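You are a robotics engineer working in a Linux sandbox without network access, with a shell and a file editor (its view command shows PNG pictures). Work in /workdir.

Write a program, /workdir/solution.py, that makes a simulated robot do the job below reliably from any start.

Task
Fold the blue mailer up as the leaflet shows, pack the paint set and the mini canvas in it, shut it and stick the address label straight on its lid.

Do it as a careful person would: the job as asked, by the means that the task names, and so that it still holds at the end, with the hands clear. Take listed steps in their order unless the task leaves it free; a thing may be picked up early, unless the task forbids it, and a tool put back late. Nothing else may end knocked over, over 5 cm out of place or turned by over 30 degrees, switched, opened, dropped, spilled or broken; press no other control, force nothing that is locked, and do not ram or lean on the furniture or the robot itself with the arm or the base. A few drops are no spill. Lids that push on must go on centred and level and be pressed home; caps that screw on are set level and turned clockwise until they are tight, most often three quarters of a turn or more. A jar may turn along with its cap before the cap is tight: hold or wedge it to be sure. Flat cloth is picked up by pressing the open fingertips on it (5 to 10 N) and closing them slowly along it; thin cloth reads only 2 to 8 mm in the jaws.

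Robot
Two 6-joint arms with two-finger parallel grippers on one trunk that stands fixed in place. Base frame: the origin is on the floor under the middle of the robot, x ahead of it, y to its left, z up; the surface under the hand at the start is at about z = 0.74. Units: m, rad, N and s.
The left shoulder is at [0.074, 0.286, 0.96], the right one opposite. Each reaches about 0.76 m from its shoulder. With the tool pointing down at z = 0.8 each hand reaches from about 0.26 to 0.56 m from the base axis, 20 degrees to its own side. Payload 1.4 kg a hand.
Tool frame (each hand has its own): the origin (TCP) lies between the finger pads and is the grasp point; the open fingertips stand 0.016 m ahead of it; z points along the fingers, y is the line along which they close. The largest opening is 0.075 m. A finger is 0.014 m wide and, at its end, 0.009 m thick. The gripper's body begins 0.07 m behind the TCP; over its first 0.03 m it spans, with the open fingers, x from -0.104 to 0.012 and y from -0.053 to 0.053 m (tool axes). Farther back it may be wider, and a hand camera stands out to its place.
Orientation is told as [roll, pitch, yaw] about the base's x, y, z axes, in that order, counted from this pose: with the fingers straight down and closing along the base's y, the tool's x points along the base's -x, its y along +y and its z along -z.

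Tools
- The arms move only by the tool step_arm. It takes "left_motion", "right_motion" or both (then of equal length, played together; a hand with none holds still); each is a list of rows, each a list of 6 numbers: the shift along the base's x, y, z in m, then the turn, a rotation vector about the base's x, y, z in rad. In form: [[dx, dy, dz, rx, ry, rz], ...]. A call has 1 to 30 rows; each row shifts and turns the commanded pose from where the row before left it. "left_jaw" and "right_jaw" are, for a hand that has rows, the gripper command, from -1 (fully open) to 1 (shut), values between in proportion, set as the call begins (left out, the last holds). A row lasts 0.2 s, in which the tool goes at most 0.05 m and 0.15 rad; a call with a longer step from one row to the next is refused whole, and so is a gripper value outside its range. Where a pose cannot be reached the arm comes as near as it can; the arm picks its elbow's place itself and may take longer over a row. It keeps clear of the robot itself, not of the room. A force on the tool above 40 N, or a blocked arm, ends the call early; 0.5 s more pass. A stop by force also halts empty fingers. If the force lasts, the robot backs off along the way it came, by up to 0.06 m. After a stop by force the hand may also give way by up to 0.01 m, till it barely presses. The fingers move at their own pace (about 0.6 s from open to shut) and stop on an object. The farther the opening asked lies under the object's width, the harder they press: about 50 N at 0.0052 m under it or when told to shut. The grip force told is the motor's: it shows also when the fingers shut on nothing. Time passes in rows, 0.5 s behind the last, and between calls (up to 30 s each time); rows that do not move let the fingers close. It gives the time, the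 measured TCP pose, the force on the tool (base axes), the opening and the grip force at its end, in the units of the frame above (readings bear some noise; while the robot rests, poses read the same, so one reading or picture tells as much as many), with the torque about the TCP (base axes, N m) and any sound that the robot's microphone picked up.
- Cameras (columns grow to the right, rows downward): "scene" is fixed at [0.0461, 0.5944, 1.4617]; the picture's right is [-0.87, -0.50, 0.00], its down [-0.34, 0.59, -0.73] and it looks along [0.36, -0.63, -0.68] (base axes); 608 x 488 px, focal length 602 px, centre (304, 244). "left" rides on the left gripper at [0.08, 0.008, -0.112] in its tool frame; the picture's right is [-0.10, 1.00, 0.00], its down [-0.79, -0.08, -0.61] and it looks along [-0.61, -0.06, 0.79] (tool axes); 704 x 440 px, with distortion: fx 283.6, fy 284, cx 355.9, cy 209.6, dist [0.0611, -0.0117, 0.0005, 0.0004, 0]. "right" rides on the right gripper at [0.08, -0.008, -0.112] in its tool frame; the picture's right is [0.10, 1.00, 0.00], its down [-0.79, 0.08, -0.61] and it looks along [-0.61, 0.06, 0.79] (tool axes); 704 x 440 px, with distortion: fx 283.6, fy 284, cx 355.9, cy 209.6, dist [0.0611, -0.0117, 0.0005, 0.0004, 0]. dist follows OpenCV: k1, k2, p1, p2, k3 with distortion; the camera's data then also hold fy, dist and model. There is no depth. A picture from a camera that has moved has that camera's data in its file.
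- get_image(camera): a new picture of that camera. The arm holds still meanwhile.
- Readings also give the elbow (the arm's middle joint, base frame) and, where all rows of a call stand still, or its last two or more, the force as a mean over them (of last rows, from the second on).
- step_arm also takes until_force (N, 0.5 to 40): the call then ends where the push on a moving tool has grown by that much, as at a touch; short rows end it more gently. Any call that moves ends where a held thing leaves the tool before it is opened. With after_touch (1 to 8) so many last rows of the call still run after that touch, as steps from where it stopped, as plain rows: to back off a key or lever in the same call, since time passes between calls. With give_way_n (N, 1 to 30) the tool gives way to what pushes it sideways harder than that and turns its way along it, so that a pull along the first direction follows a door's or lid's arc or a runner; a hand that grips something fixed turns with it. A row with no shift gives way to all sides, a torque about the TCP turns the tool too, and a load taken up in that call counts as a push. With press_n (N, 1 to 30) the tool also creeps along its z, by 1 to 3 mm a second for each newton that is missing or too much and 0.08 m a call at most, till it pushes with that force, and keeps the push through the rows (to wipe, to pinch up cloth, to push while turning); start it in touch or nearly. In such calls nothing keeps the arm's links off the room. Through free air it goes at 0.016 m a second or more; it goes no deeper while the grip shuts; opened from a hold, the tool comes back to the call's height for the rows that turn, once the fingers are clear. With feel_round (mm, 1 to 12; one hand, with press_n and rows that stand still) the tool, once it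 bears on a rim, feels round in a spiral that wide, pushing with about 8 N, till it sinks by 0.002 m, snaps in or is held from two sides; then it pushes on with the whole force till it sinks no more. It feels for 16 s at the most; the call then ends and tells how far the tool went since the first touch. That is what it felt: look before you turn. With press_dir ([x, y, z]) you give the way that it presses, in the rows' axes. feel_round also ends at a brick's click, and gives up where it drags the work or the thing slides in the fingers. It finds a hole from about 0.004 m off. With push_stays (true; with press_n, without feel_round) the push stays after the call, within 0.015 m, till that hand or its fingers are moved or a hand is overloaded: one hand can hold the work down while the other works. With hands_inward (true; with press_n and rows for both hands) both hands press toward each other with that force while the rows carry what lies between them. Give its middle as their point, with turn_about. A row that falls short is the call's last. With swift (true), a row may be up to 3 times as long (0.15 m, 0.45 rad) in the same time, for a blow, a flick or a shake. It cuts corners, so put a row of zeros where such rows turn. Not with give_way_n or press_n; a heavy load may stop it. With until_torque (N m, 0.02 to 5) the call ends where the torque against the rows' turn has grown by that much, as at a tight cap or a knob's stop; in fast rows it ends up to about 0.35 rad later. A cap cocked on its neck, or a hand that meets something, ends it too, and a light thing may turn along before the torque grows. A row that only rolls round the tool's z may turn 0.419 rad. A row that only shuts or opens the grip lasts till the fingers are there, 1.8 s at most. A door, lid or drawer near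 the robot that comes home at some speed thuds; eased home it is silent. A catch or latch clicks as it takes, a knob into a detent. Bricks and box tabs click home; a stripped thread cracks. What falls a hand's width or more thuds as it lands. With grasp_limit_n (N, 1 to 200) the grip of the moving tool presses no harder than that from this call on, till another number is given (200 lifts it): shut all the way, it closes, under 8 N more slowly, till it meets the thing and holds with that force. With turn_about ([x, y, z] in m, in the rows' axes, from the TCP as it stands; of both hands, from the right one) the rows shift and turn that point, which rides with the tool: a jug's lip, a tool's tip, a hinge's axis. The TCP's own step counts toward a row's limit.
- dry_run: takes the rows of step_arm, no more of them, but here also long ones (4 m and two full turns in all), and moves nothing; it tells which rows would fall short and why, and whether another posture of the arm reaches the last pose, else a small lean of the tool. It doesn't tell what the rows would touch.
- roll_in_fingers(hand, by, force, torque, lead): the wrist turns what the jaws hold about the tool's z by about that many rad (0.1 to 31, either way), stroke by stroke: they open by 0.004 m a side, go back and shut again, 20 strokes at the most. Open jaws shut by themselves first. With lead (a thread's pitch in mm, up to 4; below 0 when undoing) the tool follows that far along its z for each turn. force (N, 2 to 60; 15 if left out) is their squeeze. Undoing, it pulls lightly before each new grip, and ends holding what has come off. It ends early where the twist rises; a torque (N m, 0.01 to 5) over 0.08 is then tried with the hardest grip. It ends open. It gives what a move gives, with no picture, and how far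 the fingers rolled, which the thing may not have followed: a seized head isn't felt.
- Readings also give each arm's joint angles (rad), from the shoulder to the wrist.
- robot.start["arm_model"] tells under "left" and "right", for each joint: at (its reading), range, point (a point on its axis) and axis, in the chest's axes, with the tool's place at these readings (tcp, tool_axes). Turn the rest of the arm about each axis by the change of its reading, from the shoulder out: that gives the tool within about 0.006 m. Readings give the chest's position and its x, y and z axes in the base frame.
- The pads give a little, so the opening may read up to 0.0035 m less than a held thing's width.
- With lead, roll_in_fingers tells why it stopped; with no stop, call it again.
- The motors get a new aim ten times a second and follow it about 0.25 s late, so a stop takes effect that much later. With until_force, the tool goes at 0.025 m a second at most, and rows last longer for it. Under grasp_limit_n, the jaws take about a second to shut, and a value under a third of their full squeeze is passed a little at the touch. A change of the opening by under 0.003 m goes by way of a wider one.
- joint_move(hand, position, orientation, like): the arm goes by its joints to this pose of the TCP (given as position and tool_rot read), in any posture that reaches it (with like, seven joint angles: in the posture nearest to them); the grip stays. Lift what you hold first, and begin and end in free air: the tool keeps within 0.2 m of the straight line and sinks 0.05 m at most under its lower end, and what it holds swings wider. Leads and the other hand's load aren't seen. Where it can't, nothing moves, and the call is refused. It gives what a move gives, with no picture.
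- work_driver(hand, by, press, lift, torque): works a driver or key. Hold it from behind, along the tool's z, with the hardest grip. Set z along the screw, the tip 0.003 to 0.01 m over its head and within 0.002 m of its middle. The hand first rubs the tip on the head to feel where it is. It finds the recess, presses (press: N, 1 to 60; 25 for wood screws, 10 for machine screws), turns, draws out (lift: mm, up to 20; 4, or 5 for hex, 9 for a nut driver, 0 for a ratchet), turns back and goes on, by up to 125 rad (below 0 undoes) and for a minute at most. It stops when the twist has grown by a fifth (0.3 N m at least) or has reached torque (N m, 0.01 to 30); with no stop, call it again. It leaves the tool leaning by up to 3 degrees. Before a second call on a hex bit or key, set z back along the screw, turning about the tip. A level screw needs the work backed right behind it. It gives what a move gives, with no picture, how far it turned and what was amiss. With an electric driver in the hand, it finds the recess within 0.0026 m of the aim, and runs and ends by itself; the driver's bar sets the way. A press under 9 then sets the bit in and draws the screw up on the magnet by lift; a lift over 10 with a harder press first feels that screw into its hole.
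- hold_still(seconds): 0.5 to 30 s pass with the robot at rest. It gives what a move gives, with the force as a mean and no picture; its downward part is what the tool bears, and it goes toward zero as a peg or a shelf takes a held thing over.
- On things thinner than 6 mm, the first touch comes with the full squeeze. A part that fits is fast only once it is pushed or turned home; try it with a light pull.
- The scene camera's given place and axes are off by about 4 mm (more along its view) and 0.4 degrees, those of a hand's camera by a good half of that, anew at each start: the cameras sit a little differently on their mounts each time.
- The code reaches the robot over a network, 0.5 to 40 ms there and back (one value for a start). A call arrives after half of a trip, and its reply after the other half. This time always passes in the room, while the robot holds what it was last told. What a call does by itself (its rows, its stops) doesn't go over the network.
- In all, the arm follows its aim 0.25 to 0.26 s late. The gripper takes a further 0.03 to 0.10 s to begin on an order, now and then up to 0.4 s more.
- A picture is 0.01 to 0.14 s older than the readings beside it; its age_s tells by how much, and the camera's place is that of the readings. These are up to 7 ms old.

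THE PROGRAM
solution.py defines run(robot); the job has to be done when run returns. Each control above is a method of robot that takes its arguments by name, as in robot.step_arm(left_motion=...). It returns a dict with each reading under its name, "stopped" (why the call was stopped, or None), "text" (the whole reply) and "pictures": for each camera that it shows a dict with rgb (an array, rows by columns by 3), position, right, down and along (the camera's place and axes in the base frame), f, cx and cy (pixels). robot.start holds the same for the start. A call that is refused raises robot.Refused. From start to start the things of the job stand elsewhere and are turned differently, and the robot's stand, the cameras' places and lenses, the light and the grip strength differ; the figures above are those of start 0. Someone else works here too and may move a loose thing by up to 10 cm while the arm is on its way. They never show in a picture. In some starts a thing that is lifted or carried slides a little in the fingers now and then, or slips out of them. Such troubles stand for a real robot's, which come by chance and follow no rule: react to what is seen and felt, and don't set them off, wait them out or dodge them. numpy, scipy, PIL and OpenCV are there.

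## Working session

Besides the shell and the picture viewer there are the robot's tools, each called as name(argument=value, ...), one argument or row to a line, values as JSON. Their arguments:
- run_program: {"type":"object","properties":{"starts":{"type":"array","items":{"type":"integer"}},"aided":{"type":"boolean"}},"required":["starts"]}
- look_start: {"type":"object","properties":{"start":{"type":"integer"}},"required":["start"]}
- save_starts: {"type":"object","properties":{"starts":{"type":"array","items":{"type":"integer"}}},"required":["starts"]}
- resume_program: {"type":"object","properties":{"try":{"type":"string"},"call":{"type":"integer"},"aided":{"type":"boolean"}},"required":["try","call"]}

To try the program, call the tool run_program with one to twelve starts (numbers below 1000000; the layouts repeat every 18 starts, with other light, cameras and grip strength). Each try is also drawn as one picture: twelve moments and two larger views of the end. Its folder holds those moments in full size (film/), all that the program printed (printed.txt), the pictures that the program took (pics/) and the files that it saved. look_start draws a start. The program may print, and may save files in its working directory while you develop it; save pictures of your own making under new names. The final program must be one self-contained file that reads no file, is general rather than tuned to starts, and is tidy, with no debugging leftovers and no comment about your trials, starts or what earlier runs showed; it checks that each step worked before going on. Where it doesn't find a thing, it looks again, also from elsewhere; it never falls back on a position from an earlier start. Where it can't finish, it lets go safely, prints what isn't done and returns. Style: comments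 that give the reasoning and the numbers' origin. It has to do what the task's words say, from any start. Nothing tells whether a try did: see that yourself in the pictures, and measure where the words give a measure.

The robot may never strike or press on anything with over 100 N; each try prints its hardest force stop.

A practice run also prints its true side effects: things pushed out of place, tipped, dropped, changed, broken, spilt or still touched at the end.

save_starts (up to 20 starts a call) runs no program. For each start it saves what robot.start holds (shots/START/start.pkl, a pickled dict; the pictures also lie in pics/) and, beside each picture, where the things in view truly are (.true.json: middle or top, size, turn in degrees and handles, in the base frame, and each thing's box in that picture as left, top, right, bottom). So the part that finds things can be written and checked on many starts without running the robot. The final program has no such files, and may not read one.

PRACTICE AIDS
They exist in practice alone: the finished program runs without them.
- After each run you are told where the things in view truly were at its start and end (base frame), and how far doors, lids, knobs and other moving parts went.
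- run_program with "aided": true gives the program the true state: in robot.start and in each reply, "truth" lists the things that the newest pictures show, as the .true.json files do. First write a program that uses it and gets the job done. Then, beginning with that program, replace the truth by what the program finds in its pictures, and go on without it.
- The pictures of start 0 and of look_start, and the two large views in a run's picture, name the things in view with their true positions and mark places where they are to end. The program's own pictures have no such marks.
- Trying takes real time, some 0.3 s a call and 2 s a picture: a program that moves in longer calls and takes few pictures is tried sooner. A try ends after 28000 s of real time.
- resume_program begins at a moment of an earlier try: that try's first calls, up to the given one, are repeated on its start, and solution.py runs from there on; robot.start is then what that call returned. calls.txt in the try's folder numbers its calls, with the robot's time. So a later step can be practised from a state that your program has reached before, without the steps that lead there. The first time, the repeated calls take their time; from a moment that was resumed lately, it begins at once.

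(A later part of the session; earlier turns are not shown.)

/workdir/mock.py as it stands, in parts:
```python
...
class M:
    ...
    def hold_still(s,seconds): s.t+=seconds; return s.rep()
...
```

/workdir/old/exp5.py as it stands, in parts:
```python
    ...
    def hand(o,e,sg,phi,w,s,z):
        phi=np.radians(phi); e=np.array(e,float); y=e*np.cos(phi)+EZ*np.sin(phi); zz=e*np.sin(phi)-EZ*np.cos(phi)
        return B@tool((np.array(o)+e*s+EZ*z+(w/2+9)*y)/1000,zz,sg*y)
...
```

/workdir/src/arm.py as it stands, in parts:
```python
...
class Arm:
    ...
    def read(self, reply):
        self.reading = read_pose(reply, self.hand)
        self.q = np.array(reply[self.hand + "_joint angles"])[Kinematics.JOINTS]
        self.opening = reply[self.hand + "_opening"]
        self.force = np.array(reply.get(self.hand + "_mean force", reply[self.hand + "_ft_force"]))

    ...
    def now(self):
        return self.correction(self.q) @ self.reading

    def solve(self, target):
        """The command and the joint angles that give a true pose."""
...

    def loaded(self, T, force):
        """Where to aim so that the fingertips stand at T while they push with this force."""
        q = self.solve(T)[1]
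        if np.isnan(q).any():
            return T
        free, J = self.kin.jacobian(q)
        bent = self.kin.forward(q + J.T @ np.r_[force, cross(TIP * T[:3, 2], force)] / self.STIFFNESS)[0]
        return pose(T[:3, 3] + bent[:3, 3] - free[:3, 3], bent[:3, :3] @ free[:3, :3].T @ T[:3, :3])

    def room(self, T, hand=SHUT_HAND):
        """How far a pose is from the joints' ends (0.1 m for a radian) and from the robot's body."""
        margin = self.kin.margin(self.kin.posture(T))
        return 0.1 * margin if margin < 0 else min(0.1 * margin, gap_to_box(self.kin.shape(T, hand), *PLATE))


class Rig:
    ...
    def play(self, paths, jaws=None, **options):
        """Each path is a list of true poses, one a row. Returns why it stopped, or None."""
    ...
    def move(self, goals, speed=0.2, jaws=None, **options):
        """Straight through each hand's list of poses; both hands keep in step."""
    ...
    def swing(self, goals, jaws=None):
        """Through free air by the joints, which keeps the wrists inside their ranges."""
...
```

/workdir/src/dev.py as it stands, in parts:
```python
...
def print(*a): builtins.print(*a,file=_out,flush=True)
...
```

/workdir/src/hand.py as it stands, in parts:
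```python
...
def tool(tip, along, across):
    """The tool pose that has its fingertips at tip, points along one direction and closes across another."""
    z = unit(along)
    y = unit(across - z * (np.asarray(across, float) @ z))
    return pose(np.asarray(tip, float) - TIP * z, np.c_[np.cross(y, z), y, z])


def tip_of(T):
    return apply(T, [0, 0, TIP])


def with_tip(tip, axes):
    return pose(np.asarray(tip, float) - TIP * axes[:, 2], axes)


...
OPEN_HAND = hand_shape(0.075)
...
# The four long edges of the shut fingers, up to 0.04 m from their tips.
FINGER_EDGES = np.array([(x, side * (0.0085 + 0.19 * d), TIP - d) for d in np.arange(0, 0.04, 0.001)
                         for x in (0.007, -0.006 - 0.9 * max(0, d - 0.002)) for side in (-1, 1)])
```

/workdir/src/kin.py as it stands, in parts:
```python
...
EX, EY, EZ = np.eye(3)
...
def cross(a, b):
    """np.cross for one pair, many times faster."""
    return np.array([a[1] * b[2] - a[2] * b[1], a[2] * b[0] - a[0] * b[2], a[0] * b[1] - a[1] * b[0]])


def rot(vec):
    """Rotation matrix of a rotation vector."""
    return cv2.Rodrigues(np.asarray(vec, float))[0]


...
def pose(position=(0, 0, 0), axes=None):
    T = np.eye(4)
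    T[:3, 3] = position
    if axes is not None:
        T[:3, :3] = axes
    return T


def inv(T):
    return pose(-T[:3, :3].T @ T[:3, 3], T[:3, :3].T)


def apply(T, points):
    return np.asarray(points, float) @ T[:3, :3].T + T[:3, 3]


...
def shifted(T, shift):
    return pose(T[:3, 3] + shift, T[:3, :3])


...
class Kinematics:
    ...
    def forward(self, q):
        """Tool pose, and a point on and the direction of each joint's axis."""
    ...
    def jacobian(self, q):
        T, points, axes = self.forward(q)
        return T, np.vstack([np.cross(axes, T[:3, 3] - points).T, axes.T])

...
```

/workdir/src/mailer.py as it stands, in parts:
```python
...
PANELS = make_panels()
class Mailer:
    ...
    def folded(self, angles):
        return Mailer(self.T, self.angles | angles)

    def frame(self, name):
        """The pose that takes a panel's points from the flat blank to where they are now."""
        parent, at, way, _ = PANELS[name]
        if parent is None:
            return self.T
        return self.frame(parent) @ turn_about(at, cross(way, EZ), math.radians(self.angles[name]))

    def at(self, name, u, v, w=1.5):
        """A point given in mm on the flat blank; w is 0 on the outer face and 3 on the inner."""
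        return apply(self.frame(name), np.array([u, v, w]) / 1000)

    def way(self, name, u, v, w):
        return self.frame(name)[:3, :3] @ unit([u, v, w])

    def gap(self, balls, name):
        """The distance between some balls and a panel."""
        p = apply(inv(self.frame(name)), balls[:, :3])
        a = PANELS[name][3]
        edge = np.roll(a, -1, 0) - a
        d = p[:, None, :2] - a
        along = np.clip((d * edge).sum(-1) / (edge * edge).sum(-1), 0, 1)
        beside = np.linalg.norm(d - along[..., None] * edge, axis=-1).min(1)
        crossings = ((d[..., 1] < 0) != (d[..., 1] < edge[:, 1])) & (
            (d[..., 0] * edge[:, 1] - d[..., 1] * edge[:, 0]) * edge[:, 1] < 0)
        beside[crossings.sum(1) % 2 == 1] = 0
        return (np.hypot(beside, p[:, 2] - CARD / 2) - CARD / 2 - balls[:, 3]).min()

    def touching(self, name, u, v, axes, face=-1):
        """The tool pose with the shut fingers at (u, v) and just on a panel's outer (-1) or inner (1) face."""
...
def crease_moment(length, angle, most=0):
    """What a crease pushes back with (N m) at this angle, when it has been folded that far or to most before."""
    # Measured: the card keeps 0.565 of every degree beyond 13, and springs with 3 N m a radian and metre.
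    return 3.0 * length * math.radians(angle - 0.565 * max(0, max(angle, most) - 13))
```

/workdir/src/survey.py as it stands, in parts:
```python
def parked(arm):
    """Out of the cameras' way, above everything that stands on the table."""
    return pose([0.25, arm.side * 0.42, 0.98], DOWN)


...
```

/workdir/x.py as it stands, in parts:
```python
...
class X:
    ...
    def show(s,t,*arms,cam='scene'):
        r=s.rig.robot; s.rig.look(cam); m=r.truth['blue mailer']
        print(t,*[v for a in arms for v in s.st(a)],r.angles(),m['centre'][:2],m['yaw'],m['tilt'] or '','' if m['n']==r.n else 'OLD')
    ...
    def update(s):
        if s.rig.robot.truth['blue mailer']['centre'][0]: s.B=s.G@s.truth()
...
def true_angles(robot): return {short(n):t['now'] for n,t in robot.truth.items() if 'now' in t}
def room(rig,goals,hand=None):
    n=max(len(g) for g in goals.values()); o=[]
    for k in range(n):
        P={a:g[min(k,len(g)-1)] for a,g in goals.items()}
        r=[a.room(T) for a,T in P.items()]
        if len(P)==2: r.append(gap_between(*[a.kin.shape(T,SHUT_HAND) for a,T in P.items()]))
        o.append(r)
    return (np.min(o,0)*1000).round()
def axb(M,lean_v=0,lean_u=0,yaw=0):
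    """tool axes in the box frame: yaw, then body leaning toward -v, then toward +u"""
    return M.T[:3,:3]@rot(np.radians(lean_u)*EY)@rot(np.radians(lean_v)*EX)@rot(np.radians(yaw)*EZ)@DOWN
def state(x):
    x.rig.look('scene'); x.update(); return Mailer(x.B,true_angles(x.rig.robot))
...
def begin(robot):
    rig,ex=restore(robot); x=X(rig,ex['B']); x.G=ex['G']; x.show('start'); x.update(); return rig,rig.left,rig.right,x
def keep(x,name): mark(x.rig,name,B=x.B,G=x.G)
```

```bash
cd /workdir; cat src/blank.py e28.py lg.py build.py; ls runs | tail -20; ls start0/pics
```

```text
CARD = 0.003
# The right half of the blank's outline (mm): x along the floor, y towards the lid.
HALF_OUTLINE = np.array([
    (0, -98), (7, -101), (10, -108.2), (85, -108.2), (88, -105.6), (105.6, -104.4), (131, -89.8), (131, -55),
    (128, -52), (131, -50.3), (149.4, -50.3), (149.4, -46), (154, -46), (212, -43), (212, -9), (215, -7),
    (215, 7), (212, 9), (212, 43), (154, 46), (149.4, 46), (149.4, 50.3), (131, 50.3), (128, 52), (131, 55),
    (131, 89.8), (105.6, 104.4), (88, 105.6), (85, 108.2), (79, 109.5), (90, 113.2), (103, 121.2), (116, 134.3),
    (128, 150), (128, 177.4), (79.8, 195.4), (79.4, 202.5), (73.6, 203), (73.7, 235), (71, 243), (66.3, 249.3),
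    (59.6, 253.5), (52, 255.3), (0, 255.3)]) / 1000
OUTLINE = np.vstack([HALF_OUTLINE, (HALF_OUTLINE * [-1, 1])[-2:0:-1]])


def edge_points(polygon, step=0.004, shortest=0.012):
    """Points along a counter-clockwise polygon, clear of its corners, and their outward normals."""
    points, normals = [], []
    for a, b in zip(polygon, np.roll(polygon, -1, 0)):
        length = np.linalg.norm(b - a)
        if length >= shortest:
            t = (b - a) / length
            for s in np.linspace(0.003, length - 0.003, int((length - 0.006) / step) + 1):
                points.append([*(a + t * s), 0])
                normals.append([t[1], -t[0], 0])
    return np.array(points), np.array(normals)


RIM, RIM_NORMALS = edge_points(OUTLINE)


def match_rim(camera, T, blank, reach):
    """Where the flat blank's rim shows against the table, up to reach pixels from where it is expected.

    Gives the rim's points (blank frame), the pixels found and the direction in which each was sought.
    """
    normals = RIM_NORMALS @ blank[:3, :3].T
    # Where the cut face is turned to the camera, its lower edge borders on the table.
    facing = ((T[:3, 3] - apply(blank, RIM)) * normals).sum(1) > 0
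    local = RIM + np.where(facing, 0, CARD)[:, None] * EZ
    points = apply(blank, local)
    p = camera.project(points, T)
    t = camera.project(points + 0.001 * np.cross(EZ, normals), T) - p
    n = np.c_[t[:, 1], -t[:, 0]]
    n /= np.linalg.norm(n, axis=1)[:, None] + 1e-9
    n *= np.sign(((camera.project(points + 0.001 * normals, T) - p) * n).sum(1))[:, None]
    s = np.arange(-reach - 4, reach + 4.01, 0.5)
    pixels = p[:, None] + s[None, :, None] * n[:, None]
    blue, chroma = sample(camera.blue, pixels), sample(camera.chroma, pixels)
    good = (blue[:, :-16] > 0.22) & (blue[:, 16:] < -0.03) & camera.inside(pixels[:, 8:-8], 4)
    drop = (chroma[:, 6:-10] - chroma[:, 10:-6]) * good
    best = np.argmax(drop * (1 - 0.3 * np.abs(s[8:-8]) / reach), 1)
    ok = good[np.arange(len(best)), best]
    window = best[:, None] + np.arange(2, 15)
    weight = np.maximum(-np.diff(np.take_along_axis(chroma, window, 1)), 0) ** 2
    offset = (weight * (s[window][:, :-1] + 0.25)).sum(1) / (weight.sum(1) + 1e-6)
    return local[ok], (p + offset[:, None] * n)[ok], n[ok]


def card_evidence(camera):
    """+1 where the picture shows blue card, -1 where it shows the table, else 0."""
    return (camera.blue > 0.22).astype(np.float32) - (camera.blue < -0.03)


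def table_map(camera, image, cell, corner, shape, z=TABLE):
    """An image as seen from straight above; rows run along x, columns along y."""
    points = np.dstack([*(np.indices(shape) * cell + np.reshape(corner, (2, 1, 1))), np.full(shape, z)])
    pixels = camera.project(points)
    seen = camera.inside(pixels) & ((points - camera.T[:3, 3]) @ camera.T[:3, 2] > 0.05)
    return (sample(image, pixels).T * seen.T).T


def find_blank(cameras):
    """The flat blank's pose to within a centimetre or two, and how well it fits (0 to 1)."""
    cell, corner, half = 0.006, np.array([-0.2, -0.7]), 48
    evidence = sum(table_map(c, card_evidence(c), cell, corner, (200, 234)) for c in cameras)
    evidence = np.clip(evidence, -1, 1)
    best = (0.0, None)
    for yaw in np.radians(np.arange(0, 360, 3)):
        inside = np.zeros((2 * half + 1,) * 2, np.uint8)
        corners = (OUTLINE @ rot(yaw * EZ)[:2, :2].T / cell + half)[:, ::-1]
        cv2.fillPoly(inside, [np.round(corners * 16).astype(np.int32)], 1, shift=4)
        # Card inside the outline counts for it, card in a band round it against it.
        template = 2.0 * inside - cv2.dilate(inside, np.ones((9, 9)))
        score = cv2.matchTemplate(evidence, template.astype(np.float32), cv2.TM_CCORR) / np.abs(template).sum()
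        at = np.unravel_index(score.argmax(), score.shape)
        if score[at] > best[0]:
            best = (score[at], on_table(*(corner + (np.array(at) + half) * cell), yaw))
    return best[1], best[0]


GRID = np.array([(x, y, 0) for x in np.arange(-0.24, 0.24, 0.01) for y in np.arange(-0.14, 0.29, 0.01)])
GRID_SIGN = np.array([cv2.pointPolygonTest(OUTLINE.astype(np.float32), (x, y), False) for x, y, _ in GRID])


def locate_camera(camera, blank, doubt):
    """The camera's pose against the flat blank, with its covariance; None if too little of the rim shows.

    The pose that the camera comes with may be off by doubt (rad).
    """
    evidence = cv2.GaussianBlur(card_evidence(camera), (0, 0), 2)
    points = apply(blank, GRID)

    def overlap(T):
        pixels = camera.project(points, T)
        return (sample(evidence, pixels) * camera.inside(pixels)) @ GRID_SIGN

    T = camera.T
    for span in (doubt, doubt / 3):
        turns = itertools.product(np.linspace(-span, span, 7), np.linspace(-span, span, 7), (-span / 2, 0, span / 2))
        T = max((T @ pose(axes=rot(turn)) for turn in turns), key=overlap)
    for reach in (14, 9, 5, 3, 2):
        local, pixels, normals = match_rim(camera, T, blank, reach)
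        if len(local) < 60:
            return None
        # The seventh unknown is how far blur makes the card seem to spread (pixels).
        x, errors, information = least_squares(
            lambda x: np.r_[((camera.project(apply(blank, local), nudged(T, x[:6])) - pixels) * normals).sum(1) + x[6],
                            8 * (x[6] + 0.55)], np.zeros(7), 1e-6, reach / 5, 2)
        T = nudged(T, x[:6])
    camera.dbg=(x[6],np.median(np.abs(errors)),len(errors))
    if np.median(np.abs(errors)) > 0.6:
        return None
    # The rim's errors go together along each edge, so a pixel each; the rest is the joints' play.
    return inv(blank) @ T, np.linalg.inv(information)[:6, :6] + np.diag([0.0003] * 3 + [0.001] * 3) ** 2
def main(robot):
    rig,L,R,x=begin(robot)
    def cage(target,depth,speed,**opt):
        B0=x.B; g={}; pre={}
        for a,p,d in ((L,(-0.074,0.198),(-.6,.8)),(R,(0.131,-0.050),(.707,-.707))):
            def path(A): return [with_tip(apply(between(B0,target,s),[*(np.array(p)+out*np.array(d)),low(A)-depth/1000]),A) for s,out in [(0,0.024)]+[(s,0.003) for s in np.linspace(0,1,7)]+[(1,0.022)]]
            for k in [(0,0,0),(90,0,0),(0,0,8),(0,8,15),(45,0,0),(-45,0,0),(0,15,25)]:
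                P=path(attitude(a,*k))
                if min(a.room(T) for T in P)>0.015: break
            else: print('none',a.hand)
            g[a]=P; print(k)
        rig.swing({a:shifted(g[a][0],0.05*EZ) for a in g},jaws={L:0,R:0})
        rig.move({a:shifted(g[a][0],0.012*EZ) for a in g}); rig.move({a:g[a][:2] for a in g},speed=0.05)
        s=rig.move({a:g[a][2:-1] for a in g},speed=speed,**opt); x.show(s,L,R)
        rig.move({a:[shifted(g[a][-1],0.006*EZ),shifted(g[a][-1],0.05*EZ)] for a in g}); rig.look('scene'); x.update()
        print('err',(x.B[:2,3]-target[:2,3])*1000,round(np.degrees(wrap(yaw_of(x.B)-yaw_of(target))),1))
    cage(on_table(0.34,-0.13,0),0.5,0.06); keep(x,'a')
    front(rig,L,R,x); keep(x,'b'); back(rig,L,R,x); keep(x,'c')
def front(rig,L,R,x):
    M=state(x); B=x.B[:3,:3]; ax=lambda l: axb(M,l)
    H=M.touching('floor',0,0,ax(-35),1)
    rig.swing({L:shifted(H,0.05*EZ),R:with_tip(M.at('front',30,-130,50),ax(0))})
    rig.move({L:[shifted(H,0.008*EZ),shifted(H,-0.003*EZ),L.loaded(H,-14*EZ)],R:[with_tip(M.at('front',30,-125,10),ax(0)),with_tip(M.at('front',30,-125,-1),ax(0))]},speed=0.08)
    def edge(t,lean,F=7):
        m=M.folded({'front':t}); A=ax(lean)
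        T=with_tip(m.at('front',30,-108.2,-0.5)-0.0085*A[:,1]-(0.002*t/30)*EZ,A)
        return R.loaded(T,F*m.way('front',0,1,0)+crease_moment(0.17,t)/0.059*m.way('front',0,0,1))
    def face(t,lean,r=50,extra=0):
        m=M.folded({'front':t})
        return R.loaded(m.touching('front',30,-49-r,ax(lean)),(crease_moment(0.17,t)+extra)/r*1000*m.way('front',0,0,1))
    rig.move({R:[edge(0,0)]*2},speed=0.03); x.show('press',L,R)
    rig.move({R:[edge(t,l) for t,l in ((10,0),(20,0),(30,10),(45,25))]+[face(t,l) for t,l in ((65,35),(80,35),(100,35),(120,30))]},speed=0.06); x.show(120,L,R)
    rig.move({L:[H,shifted(H,B@[0,0.06,0.04])]})
    for t,l,e,w in ((135,25,0,0),(140,22,0.2,0),(140,22,0.2,4),(146,20,0.5,0),(146,20,0.5,4)):
        s=rig.move({R:[face(125,30),face(t,l,50,e)]},speed=0.08)
        if w: rig.robot.hold_still(seconds=w)
        x.show((t,w,s),R)
        rig.move({R:[face(t,l) for t,l in ((120,30),(90,35),(55,35))]},speed=0.1); x.show('off'); rig.move({R:[face(90,35)]},speed=0.1)
    rig.move({R:[face(60,35)]})
    rig.move({a:shifted(a.aim,0.08*EZ) for a in (L,R)}); x.show('up'); x.update()
def back(rig,L,R,x):
    M=state(x); B=x.B[:3,:3]; ax=lambda l: axb(M,l); robot=rig.robot
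    H=M.touching('floor',-20,-3,ax(20),1)
    rig.move({L:shifted(L.aim,[0,0.1,0.02])})
    rig.swing({R:shifted(H,-0.08*H[:3,2]),L:with_tip(M.at('tuck',0,268,100),ax(0))},jaws={R:0})
    rig.move({R:[shifted(H,0.008*EZ),shifted(H,-0.003*EZ),R.loaded(H,-14*EZ)],L:[with_tip(M.at('tuck',0,268,10),ax(0)),with_tip(M.at('tuck',0,268,-1),ax(0))]},speed=0.08)
    x.show('down',L,R)
    def edge(t,lean,pre=7,under=0):
        r=206-11*(t/85)**2-pre-under; A=ax(-lean); a=np.radians(t)
        return with_tip(M.at('floor',0,49+r*np.cos(a),-0.5+r*np.sin(a))+0.0085*A[:,1],A)
    def face(t,lean,r=52,extra=0):
        m=M.folded({'back':t})
        return L.loaded(m.touching('back',0,49+r,ax(-lean)),(crease_moment(0.17,t)+extra)/r*1000*m.way('back',0,0,1))
    rig.move({L:[edge(0,0)]*2},speed=0.03); x.show('press',L,R)
    for t,l,u in ((5,0,0),(12,0,0),(22,0,0),(35,10,2),(50,25,8),(65,35,15),(80,45,20)):
        rig.move({L:[edge(t,l,7,u)]},speed=0.06); x.show(t,L)
    if true_angles(robot)['back']<20: return
    for t,u in ((82,60),(80,100),(78,125)):
        rig.move({L:[edge(t,45,7,u)]},speed=0.1); x.show((t,u),L)
    def off(t):
        rig.move({L:[face(t-20,45),face(100,45),face(65,45)]},speed=0.1); x.show('off',L)
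    for t in (80,100,120,130,140,146):
        g={L:[face(t,45,extra=np.interp(t,[100,135,146],[0,0.2,0.7]))]}
        if t==130: g={L:[L.aim]+g[L],R:[H,shifted(H,B@[0,-0.02,0.03])]}
        if t==140: g[R]=[shifted(H,B@[0,-0.04,0.05])]
        s=rig.move(g,speed=0.08); x.show((t,s),L)
        if s: break
        if t==140: off(t); rig.move({L:[face(100,45),face(t-20,45)]},speed=0.1)
    off(t)
    rig.move({L:shifted(L.aim,B@[0,0.08,0.02]),R:shifted(R.aim,B@[0,-0.08,0.05])}); x.show('up'); x.update()
import pickle,sys,glob
exec(''.join(open(f'/workdir/src/{m.strip()}.py').read() for m in open('/workdir/src/ORDER')))
np.set_printoptions(precision=2,suppress=True,linewidth=200)
def load(run):
    L=pickle.load(open(f'/workdir/runs/{run}/log.pkl','rb'))
    for n,k,r in L:
        for c,p in r.get('pictures',{}).items():
            if p['rgb'].ndim<3: p['rgb']=cv2.imdecode(p['rgb'],1)
    return L
def grid(ims,cols,name='/workdir/pics/z.png'):
    h=max(i.shape[0] for i in ims); w=max(i.shape[1] for i in ims)
    ims=[np.pad(i,((0,h-i.shape[0]),(0,w-i.shape[1]),(0,0))) for i in ims]
    while len(ims)%cols: ims.append(ims[0]*0)
    cv2.imwrite(name,np.vstack([np.hstack(ims[i:i+cols]) for i in range(0,len(ims),cols)])[...,::-1])
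import sys,pickle,base64
# build.py exp.py [run mark]
mods=[l.strip() for l in open('src/ORDER')]
s=''.join(open(f'src/{m}.py').read() for m in mods)
s+='\nN0=0\nSTATE=None\n'+open('src/dev.py').read()
if len(sys.argv)>2:
    m=pickle.load(open(f'runs/{sys.argv[2]}/marks.pkl','rb'))[sys.argv[3]]
    s+=f"\nSTATE=pickle.loads(base64.b64decode({base64.b64encode(pickle.dumps(m))!r}))\nN0={m['n']}\n"
    print('resume',sys.argv[2],m['n'])
s+=open(sys.argv[1]).read()
compile(s,'solution.py','exec')
open('solution.py','w').write(s)
021_start7
022_start7
023_start7
024_start7
025_start7
026_start1
026_start10
027_start10
028_start10
029_start7
030_start10
031_start10
032_start10
033_start10
034_start10
035_start10
036_start10
037_start10
038_start10
039_start10
000_left.json
000_left.png
000_right.json
000_right.png
000_scene.json
000_scene.png
```

View /workdir/start0/pics/000_scene.png

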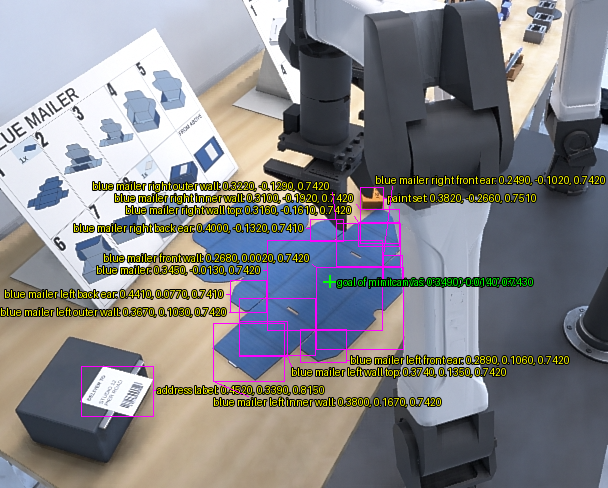

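```bash
cd /workdir; ls runs/037_start10 runs/037_start10/film runs/037_start10/pics | head -80; cat runs/037_start10/out.txt; cat runs/039_start10/out.txt
```

```text
runs/037_start10:
calls.txt
film
film.png
log.pkl
marks.pkl
out.txt
pics
printed.txt
solution.py

runs/037_start10/film:
00_72s.png
01_91s.png
02_101s.png
03_115s.png
04_124s.png
05_145s.png
06_156s.png
07_173s.png
08_190s.png
09_204s.png
10_207s.png
11_238s.png

runs/037_start10/pics:
085_scene.json
085_scene.png
086_scene.json
086_scene.png
087_scene.json
087_scene.png
095_scene.json
095_scene.png
096_scene.json
096_scene.png
098_scene.json
098_scene.png
100_scene.json
100_scene.png
101_scene.json
101_scene.png
103_scene.json
103_scene.png
105_scene.json
105_scene.png
108_scene.json
108_scene.png
110_scene.json
110_scene.png
112_scene.json
112_scene.png
113_scene.json
113_scene.png
115_scene.json
115_scene.png
117_scene.json
117_scene.png
118_scene.json
118_scene.png
120_scene.json
120_scene.png
122_scene.json
122_scene.png
123_scene.json
123_scene.png
125_scene.json
125_scene.png
127_scene.json
127_scene.png
130_scene.json
130_scene.png
132_scene.json
132_scene.png
134_scene.json
134_scene.png
135_scene.json
135_scene.png
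137_scene.json
137_scene.png
start  [0.345, -0.136] -1.0  
90 0 None (96.2, 0.1) (96.2, 0.1) rest (47.5, 0.1) [ 3. -5. -2.] [0.346, -0.133, 0.741]
90 0 None (97.7, 0.1) (97.7, 0.1) rest (50.1, 0.1) [ 4. -5. -5.] [0.346, -0.133, 0.741]
90 10 None (98.9, 0.1) (98.5, 0.1) rest (30.2, 0.1) [ 5. -3. -3.] [0.346, -0.133, 0.741]
110 0 None (114.0, 0.1) (114.0, 0.1) rest (13.8, 0.1) [-0. -4.  2.] [0.346, -0.133, 0.741]
125 0 None (129.4, 0.1) (129.4, 0.1) rest (12.1, 0.1) [5. 1. 5.] [0.346, -0.133, 0.741]
125 0 None (128.6, 0.1) (128.6, 0.1) rest (12.9, 0.1) [-4. -1.  7.] [0.346, -0.133, 0.741]
125 10 None (126.5, 0.1) (127.1, 0.1) rest (14.7, 0.1) [-2.  2.  8.] [0.346, -0.133, 0.741]
135 0 None (136.6, -3.4) (136.6, -3.6) rest (55.4, -1.1) [-3. -0.  8.] [0.346, -0.133, 0.741]
135 10 None (137.3, -4.6) (137.7, -6.1) rest (81.7, -0.9) [-0. -1.  7.] [0.347, -0.133, 0.741]
142 0 None (142.1, -13.6) (142.6, -14.9) rest (82.9, -3.7) [ 0. -3. 14.] [0.347, -0.133, 0.741]
142 10 None (143.0, -16.1) (145.3, -24.9) rest (86.7, -10.8) [-0. -4. 14.] [0.347, -0.133, 0.741]
148 0 None (149.8, -35.0) (150.6, -38.5) rest (88.2, -24.4) [ 1. -2. 24.] [0.347, -0.133, 0.741]
148 10 None (152.6, -46.6) (158.2, -64.6) rest (94.8, -36.0) [ 2. -3. 22.] [0.347, -0.133, 0.741]
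up fw=94 lfe=-39 rfe=-36 [0.345, -0.127] 2.0  
(94.5, -36.0)
== mark b 149
start  [0.345, -0.136] -1.0  
left (0.345, -0.136) 0
the left hand can't reach [ 0.34 -0.14  0.8 ]
left (0.345, -0.136) -35
  z [11.1  9.   6.   5.2  4.5  3.9  3.3  2.6  2.2  1.7  0.8] 
  f [ 2.  2.  3.  6.  8.  9. 11. 13. 14. 15. 18.]
left (0.46, -0.1) -35
  z [11.7  8.4  6.5  5.8  5.2  4.5  4.1  3.1  1.4  1.   0.2] 
  f [ 2.  2.  4.  5.  6.  9.  9. 10. 12. 14. 16.]
left (0.5, -0.05) -35
  z [10.   7.9  4.9  4.   3.7  2.8  2.1  1.7  1.   0.7  0. ] 
  f [ 1.  1.  2.  3.  6.  8. 12. 13. 16. 16. 19.]
left (0.345, 0.02) -35
  z [12.7  8.7  6.7  5.   4.2  3.2  2.9  2.3  1.8  1.   0.2] 
  f [ 3.  2.  3.  7. 10. 12. 14. 16. 18. 20. 22.]
right (0.345, -0.136) 0
  z [13.1  9.2  6.3  3.5  2.9  2.4  1.7  0.8] 
  f [ 2.  2.  2.  2.  7. 14. 21. 26.]
right (0.345, -0.136) 35
  z [11.3  7.8  6.7  5.9  5.2  4.2  3.9  3.4  3.   2.4] 
  f [ 2.  2.  6.  9. 11. 14. 16. 18. 20. 23.]
right (0.5, -0.05) 35
  z [14.  10.4  7.5  4.7  4.4  3.9  3.4  2.8  2.4  1.6  1.2] 
  f [ 2.  2.  2.  3.  5.  7. 10. 13. 15. 18. 20.]
dq [ 0.47 -0.22  0.66  2.11  1.52 -1.29] sag [ 0.    0.05 -0.13  0.67  0.34  0.45] base [10.35 -0.   -7.76] [ 0.17 -1.03] cam [ 0.64 -1.25 -0.75] [-0.22 -0.04 -0.03]
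dq [ 0.04 -0.38  0.3  -2.22 -0.95  0.06] sag [ 0.    0.06 -0.04  0.57  0.54  0.56] base [-5.44  1.65 -3.44] [-0.21 -0.9 ] cam [1.09 0.82 1.46] [0.1  0.49 0.28]
```

View /workdir/runs/037_start10/film.png

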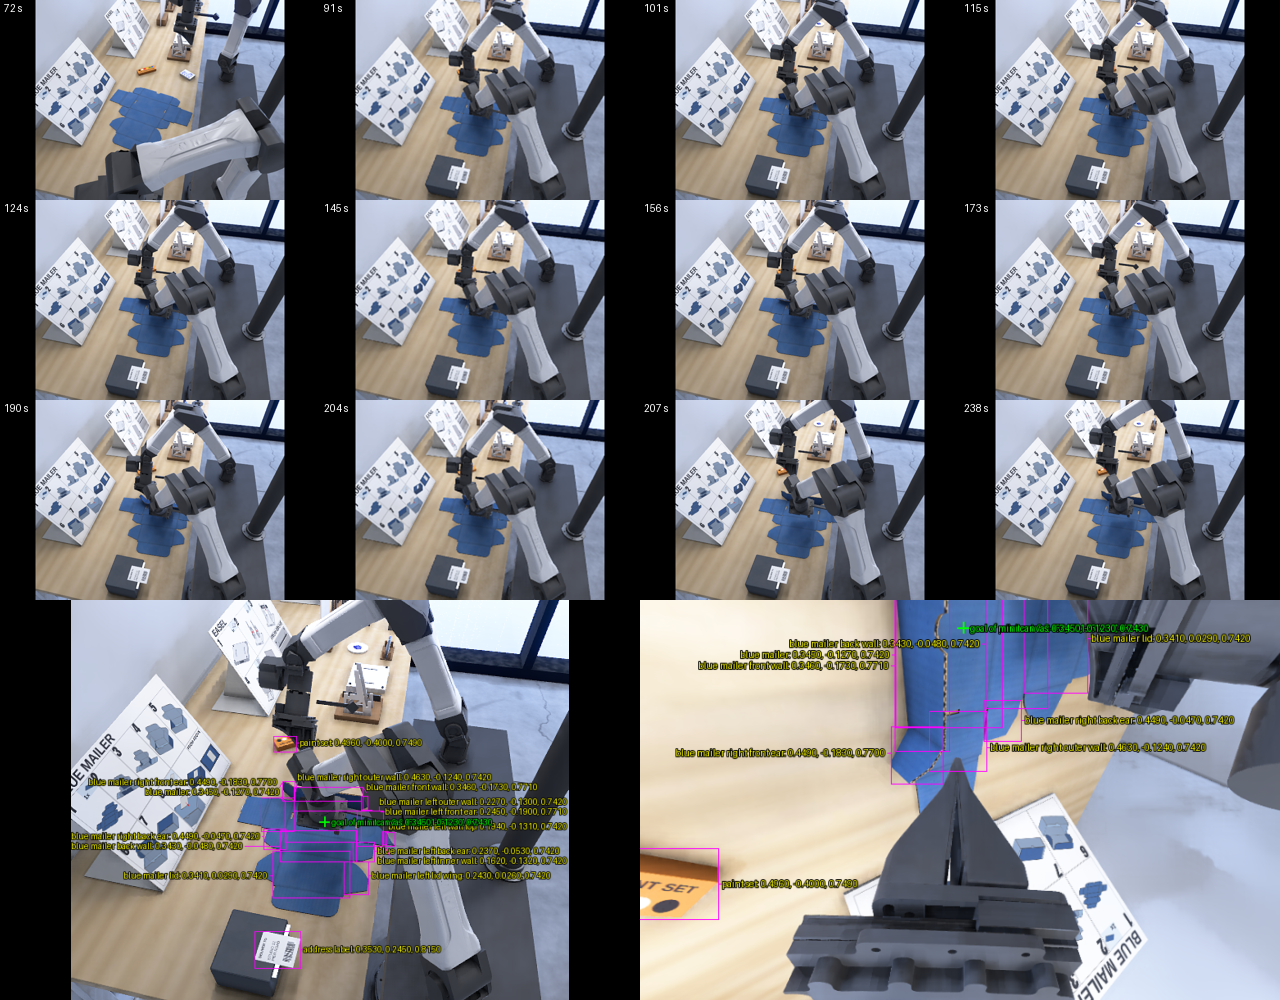

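```bash
cd /workdir; python3 - <<'E'
import re
s=open('src/hand.py').read()
s=s.replace("side * (0.0085 + 0.19 * d)","side * (0.0072 + 0.19 * d)").replace("for x in (0.007, -0.006 - 0.9 * max(0, d - 0.002))","for x in (0.0055, -0.007 - 0.9 * max(0, d - 0.002))")
open('src/hand.py','w').write(s)
E
cat >> x.py <<'E'
def panel_angle(M,name,T,lo,hi,face=-1):
    """the angle at which the panel would just touch the fingers at T"""
    for _ in range(12):
        t=(lo+hi)/2; F=M.folded({name:t}).frame(name); p=apply(inv(F)@T,FINGER_EDGES); o=PANELS[name][3]
        over=((p[:,:2]>=o.min(0))&(p[:,:2]<=o.max(0))).all(1)
        if over.any() and p[over,2].max()>0: lo=t
        else: hi=t
    return round(t,1)
def front(rig,L,R,x,goal=143):
    robot=rig.robot; M=state(x); B=x.B[:3,:3]; ax=lambda l: axb(M,l)
    H=M.touching('floor',-50,8,ax(-35),1); U=55
    rig.swing({L:shifted(H,0.05*EZ),R:with_tip(M.at('front',U,-130,50),ax(0))},jaws={L:0,R:0})
    rig.move({L:[shifted(H,0.008*EZ),shifted(H,-0.003*EZ),L.loaded(H,-18*EZ)],R:[with_tip(M.at('front',U,-125,10),ax(0)),with_tip(M.at('front',U,-125,-1),ax(0))]},speed=0.08)
    def edge(t,lean,F=7,under=0):
        m=M.folded({'front':t}); A=ax(lean)
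        T=with_tip(m.at('front',U,-108.2,-0.5)-0.0072*A[:,1]+under/1000*A[:,2],A)
        return R.loaded(T,F*m.way('front',0,1,0)+crease_moment(0.17,t)/0.059*m.way('front',0,0,1))
    def face(t,r=44,load=1,extra=0):
        m=M.folded({'front':t}); lean=np.interp(t,[110,150],[40,20])
        return R.loaded(m.touching('front',U,-49-r,ax(lean)),load*(crease_moment(0.17,t)+extra)/r*1000*(m.way('front',0,0,1)+0.4*m.way('front',0,1,0)))
    rig.move({R:[edge(0,0)]*2},speed=0.03)
    rig.move({R:[edge(t,l,7,u) for t,l,u in ((10,0,0),(20,10,1),(30,25,3),(45,40,8))]+[face(t) for t in (65,80,95,110,125,135)]},speed=0.07)
    e=0
    for k in range(4):
        rig.move({R:[face(goal,extra=e)]*3},speed=0.05); est=panel_angle(M,'front',R.now(),100,175); x.show(('est',est),R)
        if est>goal-1.5: break
        e+=0.04*(goal-est)
    robot.hold_still(seconds=5); x.show(('est',panel_angle(M,'front',R.now(),100,175)),R)
    rig.move({R:[face(a,load=0.5) for a in (125,110,95)]+[face(70,load=0)]},speed=0.1)
    rig.move({a:shifted(a.aim,0.08*EZ) for a in (L,R)}); x.show('up'); x.update()
E
cat > e31.py <<'E'
def main(robot):
    rig,L,R,x=begin(robot)
    front(rig,L,R,x); keep(x,'b')
    M=state(x); B=x.B[:3,:3]; ax=lambda l: axb(M,l)
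    H=M.touching('floor',-45,-4,ax(24),1); U=45
    P=lambda v,z,l: with_tip(M.at('floor',U,v,z)+0.0072*ax(-l)[:,1],ax(-l))
    rig.move({L:shifted(L.aim,[0,0.1,0.02])})
    rig.swing({R:shifted(H,-0.08*H[:3,2]),L:P(270,100,0)},jaws={R:0})
    rig.move({R:[shifted(H,0.008*EZ),shifted(H,-0.003*EZ),R.loaded(H,-16*EZ)],L:[P(266,10,0),P(266,-1,0)]},speed=0.08)
    x.show('down',L,R)
    rig.move({L:[P(255-11,-0.5,0)]*2},speed=0.03); x.show('press',L,R)
    for v,z,l in ((244,6,0),(243,13,8),(240,22,20),(230,36,35),(214,52,45),(192,80,58),(165,115,60),(130,145,60)):
        rig.move({L:[P(v,z,l)]},speed=0.06); x.show((v,z,l),L)
    if true_angles(robot)['back']<20: return
    keep(x,'m')
    def face(t,lean,r=48,extra=0,load=1):
        m=M.folded({'back':t})
        return L.loaded(m.touching('back',U,49+r,ax(-lean)),load*(crease_moment(0.17,t)+extra)/r*1000*(m.way('back',0,0,1)+0.4*m.way('back',0,-1,0)))
    for v,z,l in ((105,110,60),(80,75,60)):
        rig.move({L:[P(v,z,l)]},speed=0.1); x.show((v,z,l),L)
    for t in (80,100,120,130,137,143):
        g={L:[face(t,np.interp(t,[100,140],[60,50]),extra=np.interp(t,[100,135,146],[0,0.1,0.4]))]}
        print(room(rig,{L:g[L],R:[H]}))
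        s=rig.move(g,speed=0.08); x.show((t,s,panel_angle(M,'back',L.now(),60,175)),L,R)
        if s: break
    robot.hold_still(seconds=5); x.show('held',L)
    rig.move({L:[face(a,55,load=0.5) for a in (125,110,95)]+[face(70,60,load=0),P(150,50,60)]},speed=0.1); x.show('off',L)
    rig.move({L:P(200,100,50),R:[H,shifted(H,-0.09*H[:3,2])]}); x.show('up'); x.update(); keep(x,'c')
E
./b e31 036_start10 a
```

```text
resume 036_start10 69
```

resume_program(
  try="036_start10",
  call=69,
  aided=true,
)

```text
start 10: the program ran to its end; ended at 124 s after 36 calls; force stops 1, the hardest at 47 N; side effects: post mailer is still touched; picture: runs/040_start10/film.png
truly, at the start (base frame, m): blue mailer middle [0.41, -0.138, 0.742], turned -11.0 degrees; paint set middle [0.496, -0.4, 0.749], turned 36.0 degrees; blue mailer inside top [0.411, -0.134, 0.743], turned -11.0 degrees; mini canvas middle [0.255, -0.41, 0.748], turned 147.0 degrees; address label middle [0.353, 0.245, 0.815], turned -90.0 degrees; blue mailer left back ear middle [0.32, -0.042, 0.742], turned to -0.0 degrees (shut 90.0, open 0.0); blue mailer left front ear middle [0.291, -0.193, 0.742], turned to -0.0 degrees (shut 90.0, open 0.0); blue mailer left lid wing middle [0.343, 0.033, 0.742], turned to -0.0 degrees (shut 90.0, open 0.0); blue mailer left wall top middle [0.262, -0.109, 0.742], turned to -0.0 degrees (shut 90.0, open 0.0); blue mailer left inner wall middle [0.23, -0.103, 0.742], turned to -0.0 degrees (shut 90.0, open 0.0); blue mailer left outer wall middle [0.294, -0.116, 0.742], turned to -0.0 degrees (shut 90.0, open 0.0); blue mailer front wall middle [0.395, -0.215, 0.742], turned to -0.0 degrees (shut 90.0, open 0.0); blue mailer back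 wall middle [0.425, -0.061, 0.742], turned to -0.0 degrees (shut 90.0, open 0.0); blue mailer lid middle [0.44, 0.014, 0.742], turned to -0.0 degrees (shut 90.0, open 0.0); blue mailer tuck flap middle [0.454, 0.086, 0.742], turned to 0.0 degrees (shut 90.0, open 0.0); blue mailer right front ear middle [0.499, -0.234, 0.742], turned to -0.0 degrees (shut 90.0, open 0.0)
truly, at the end (base frame, m): blue mailer middle [0.341, -0.139, 0.741], turned -2.0 degrees; paint set middle [0.496, -0.4, 0.749], turned 36.0 degrees; blue mailer inside top [0.342, -0.135, 0.743], turned -2.0 degrees; mini canvas middle [0.255, -0.41, 0.748], turned 147.0 degrees; address label middle [0.353, 0.245, 0.815], turned -90.0 degrees; blue mailer left outer wall middle [0.223, -0.134, 0.742], turned to 0.3 degrees (shut 90.0, open 0.0); blue mailer front wall middle [0.338, -0.217, 0.744], turned to 4.9 degrees (shut 90.0, open 0.0); blue mailer left front ear middle [0.232, -0.211, 0.744], turned to 0.0 degrees (shut 90.0, open 0.0); blue mailer back wall middle [0.344, -0.06, 0.742], turned to 0.1 degrees (shut 90.0, open 0.0); blue mailer left back ear middle [0.238, -0.057, 0.742], turned to 0.1 degrees (shut 90.0, open 0.0); blue mailer left inner wall middle [0.159, -0.131, 0.742], turned to -0.0 degrees (shut 90.0, open 0.0); blue mailer lid middle [0.348, 0.017, 0.742], turned to 0.3 degrees (shut 90.0, open 0.0); blue mailer right lid wing middle [0.446, 0.013, 0.742], turned to -0.0 degrees (shut 90.0, open 0.0); blue mailer right outer wall middle [0.459, -0.143, 0.742], turned to 0.4 degrees (shut 90.0, open 0.0); blue mailer tuck flap middle [0.35, 0.09, 0.743], turned to 0.4 degrees (shut 90.0, open 0.0); blue mailer right front ear middle [0.444, -0.22, 0.744], turned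 to 0.2 degrees (shut 90.0, open 0.0)
truly, parts that move: blue mailer left back ear turns from 90 (shut) to 0 (open) degrees: -0 at the start, -0 to 0.1 on the way, 0.1 at the end; blue mailer left front ear turns from 90 (shut) to 0 (open) degrees: -0 at the start, -0 to -0 on the way, 0 at the end; blue mailer left lid wing turns from 90 (shut) to 0 (open) degrees: -0 at the start, -0 to -0 on the way, 0 at the end; blue mailer left wall top turns from 90 (shut) to 0 (open) degrees: -0 at the start, -0 to -0 on the way, -0 at the end; blue mailer left inner wall turns from 90 (shut) to 0 (open) degrees: -0 at the start, -0 to -0 on the way, -0 at the end; blue mailer left outer wall turns from 90 (shut) to 0 (open) degrees: -0 at the start, -0 to 0.5 on the way, 0.3 at the end; blue mailer front wall turns from 90 (shut) to 0 (open) degrees: -0 at the start, -0 to 4.9 on the way, 4.9 at the end; blue mailer back wall turns from 90 (shut) to 0 (open) degrees: -0 at the start, -0 to 3.7 on the way, 0.1 at the end
```

```bash
cd /workdir; ./o
```

```text
## runs/040_start10
start  [0.345, -0.136] -1.0  
('est', 153.3) [ 54.5 -22.1  17.6] [-3. -1.  2.] 0.0 fw=5 [0.346, -0.133] 2.0  
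('est', 153.3) [ 54.5 -22.1  17.6] [-3. -1.  2.] 0.0 fw=5 [0.346, -0.133] 2.0  
up fw=5 [0.345, -0.127] 1.0  
== mark b 82
down [ 44.1 273.4   0.2] [-0.  0.  2.] 0.0 [-44.   -6.8   2. ] [-2.  0. 20.] 0.0 fw=5 [0.345, -0.127] 1.0  
press [ 44.8 260.1   0.3] [-3.  5.  1.] 0.0 [-44.   -6.7   2.1] [ 0.  1. 19.] 0.0 fw=5 [0.345, -0.127] 1.0  
(244, 6, 0) [ 45.1 260.3   5. ] [ 2.  3. -2.] 0.0 bw=1 fw=5 l=1 [0.345, -0.127] 1.0  
(243, 13, 8) [ 45.  260.   10.2] [ 5.  0. -3.] 0.0 bw=2 fw=5 l=2 [0.345, -0.127] 1.0  
(240, 22, 20) [ 44.8 259.4  14.9] [-1.  3. -1.] 0.0 bw=3 fw=5 l=3 [0.345, -0.127] 1.0  
(230, 36, 35) [ 46.2 250.9  28.9] [ 1.  6. 14.] 0.0 bw=4 fw=5 l=6 tf=4 [0.344, -0.131] 0.0  
(214, 52, 45) [ 46.6 243.9  38.1] [-3. 19. 22.] 0.0 bw=4 fw=5 l=10 tf=6 [0.344, -0.132] 0.0  
(192, 80, 58) [ 51.  241.5  45.5] [1. 2. 5.] 0.0 fw=5 [0.341, -0.139] -2.0  
(165, 115, 60) [ 40.9 167.  106.8] [ 4.  1. -2.] 0.0 fw=5 [0.341, -0.139] -2.0  
(130, 145, 60) [ 40.9 130.9 137.7] [ 1. -0. -2.] 0.0 fw=5 [0.341, -0.139] -2.0  
```

View /workdir/runs/040_start10/film.png

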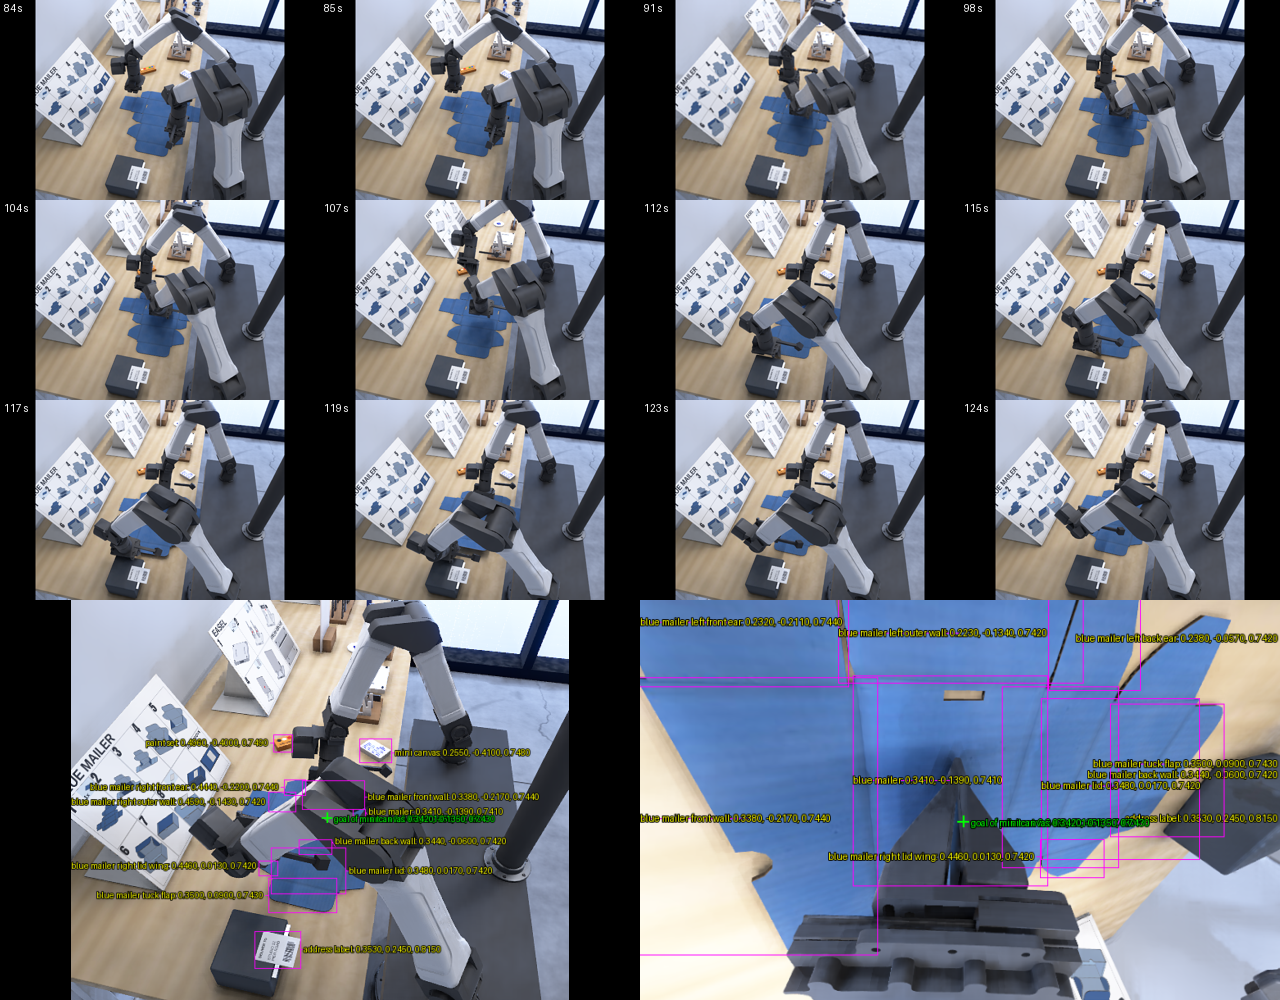

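```bash
cd /workdir; sed -n 70,110p runs/040_start10/calls.txt | cut -c1-200
```

```text
70 84.7 s get_image
71 85.1 s get_image
72 88.8 s step_arm
73 91.0 s step_arm
74 93.1 s step_arm
75 96.8 s step_arm
76 97.9 s step_arm
77 98.0 s get_image
78 103.7 s hold_still
79 103.7 s get_image
80 105.7 s step_arm
81 106.8 s step_arm
82 106.8 s get_image
83 106.9 s get_image
84 108.1 s step_arm
85 109.7 s step_arm
86 112.3 s step_arm
87 112.3 s get_image
88 114.0 s step_arm
89 114.0 s get_image
90 114.8 s step_arm
91 114.8 s get_image
92 115.9 s step_arm
93 116.0 s get_image
94 116.9 s step_arm
95 117.0 s get_image
96 118.2 s step_arm
97 118.2 s get_image
98 119.3 s step_arm
99 119.3 s get_image
100 120.6 s step_arm
101 120.6 s get_image
102 122.9 s step_arm
103 122.9 s get_image
104 124.3 s step_arm
105 124.3 s get_image
```

```bash
cd /workdir; python3 - <<'E'
s=open('src/arm.py').read()
old=s[s.index("    def loaded(self"):s.index("    def room(self")]
new='''    def loaded(self, T, force, at=None, torque=0):
        """Where to aim so that the hand stands at T while it pushes at a point (its tips) and twists so hard."""
        q = self.solve(T)[1]
        if np.isnan(q).any():
            return T
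        free, J = self.kin.jacobian(q)
        wrench = np.r_[force, cross((tip_of(T) if at is None else at) - T[:3, 3], force) + torque]
        bent = self.kin.forward(q + J.T @ wrench / self.STIFFNESS)[0]
        return pose(T[:3, 3] + bent[:3, 3] - free[:3, 3], bent[:3, :3] @ free[:3, :3].T @ T[:3, :3])

'''
open('src/arm.py','w').write(s.replace(old,new))
s=open('src/mailer.py').read()
s=s.replace('''    def gap(self, balls, name):''','''    def crease(self, name, along=0):
        """A frame on a panel's crease, fixed to its parent: x outward, y along the crease, z to the inner face."""
        parent, at, way, outline = PANELS[name]
        side = cross(EZ, way)
        return self.frame(parent) @ pose(at + along / 1000 * np.abs(side), np.c_[way, side, EZ])

    def gap(self, balls, name):''')
open('src/mailer.py','w').write(s)
E
cat >> x.py <<'E'
def jaws_at(C,inner,lean,width,flip):
    """hand with closing line across the crease; inner = (a,z) of the inner finger's pad tip; lean inward (deg)"""
    R=rot(-np.radians(lean)*EY); out=R@EX; up=R@EZ
    tip=np.array([inner[0],0,inner[1]])+out*width/2
    return C@tool(tip,-up,flip*out)
def pick_flip(arm,C): return max((1,-1),key=lambda f:min(arm.room(jaws_at(C,(0,0),l,0.06,f),OPEN_HAND) for l in (0,55)))
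def rock(x,arm,name,along,length,rest=0,N=22,F=10,top=55,verbose=False,back=True):
    rig=x.rig; M=state(x); C=M.crease(name,along); f=pick_flip(arm,C); length/=1000
    w=length*np.cos(np.radians(rest))+0.004; w0=min(0.075,w+0.008)
    def P(lean,width,N=0,dz=0):
        l=np.radians(lean); a=(-0.004-0.0076+0.0076*np.cos(l),0.0015+dz+0.0076*max(0,np.sin(l)))
        T=jaws_at(C,a,lean,width,f)
        return arm.loaded(T,-N*EZ,at=apply(C,[-0.008,0,0.0015]) if lean>0 else None) if N else T
    t0=-2.5 if rest<10 else 0
    if np.linalg.norm(arm.aim[:3,3]-P(t0,w0)[:3,3])>0.03:
        rig.swing({arm:P(t0,w0,0,0.06)},jaws={arm:w0})
    rig.move({arm:[P(t0,w0,0,0.008),P(t0,w0,0,-0.002),P(t0,w0,N)]},speed=0.08,jaws={arm:w0}); x.show('down',arm)
    rig.play({arm:[P(t0,w,N)]*5},jaws={arm:w-0.012},grasp_limit_n=F); x.show('shut',arm); w=arm.opening
    leans=[5,15,25,35,45,55,62,68]; leans=[l for l in leans if l<top]+[top]
    if verbose:
        for l in leans: rig.move({arm:[P(l,w,N)]},speed=0.06); x.show(l,arm)
    else: rig.move({arm:[P(l,w,N) for l in leans]},speed=0.06); x.show('top',arm)
    if back:
        w1=min(0.075,w+0.014); rig.play({arm:[P(top,w1,5)]*3},jaws={arm:w1})
        rig.move({arm:[P(top,w1,0,0.004),P(top/2,w1,0,0.006),P(0,w1,0,0.008)]},speed=0.1); x.show('back',arm)
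    return P
E
cat > e32.py <<'E'
def main(robot):
    rig,L,R,x=begin(robot)
    rig.swing({L:parked(L)})
    rock(x,R,'front',30,59.2,verbose=True)
    for k in range(3):
        rock(x,R,'front',30,59.2,rest=true_angles(robot)['front'])
    rig.move({R:shifted(R.aim,0.08*EZ)}); rig.swing({R:parked(R)})
    rock(x,L,'tuck',-20,52.3,verbose=False)
    rock(x,L,'tuck',-20,52.3,rest=true_angles(robot)['tuck'])
    rig.move({L:shifted(L.aim,0.08*EZ)}); x.show('end')
E
./b e32 036_start10 a
```

```text
resume 036_start10 69
```

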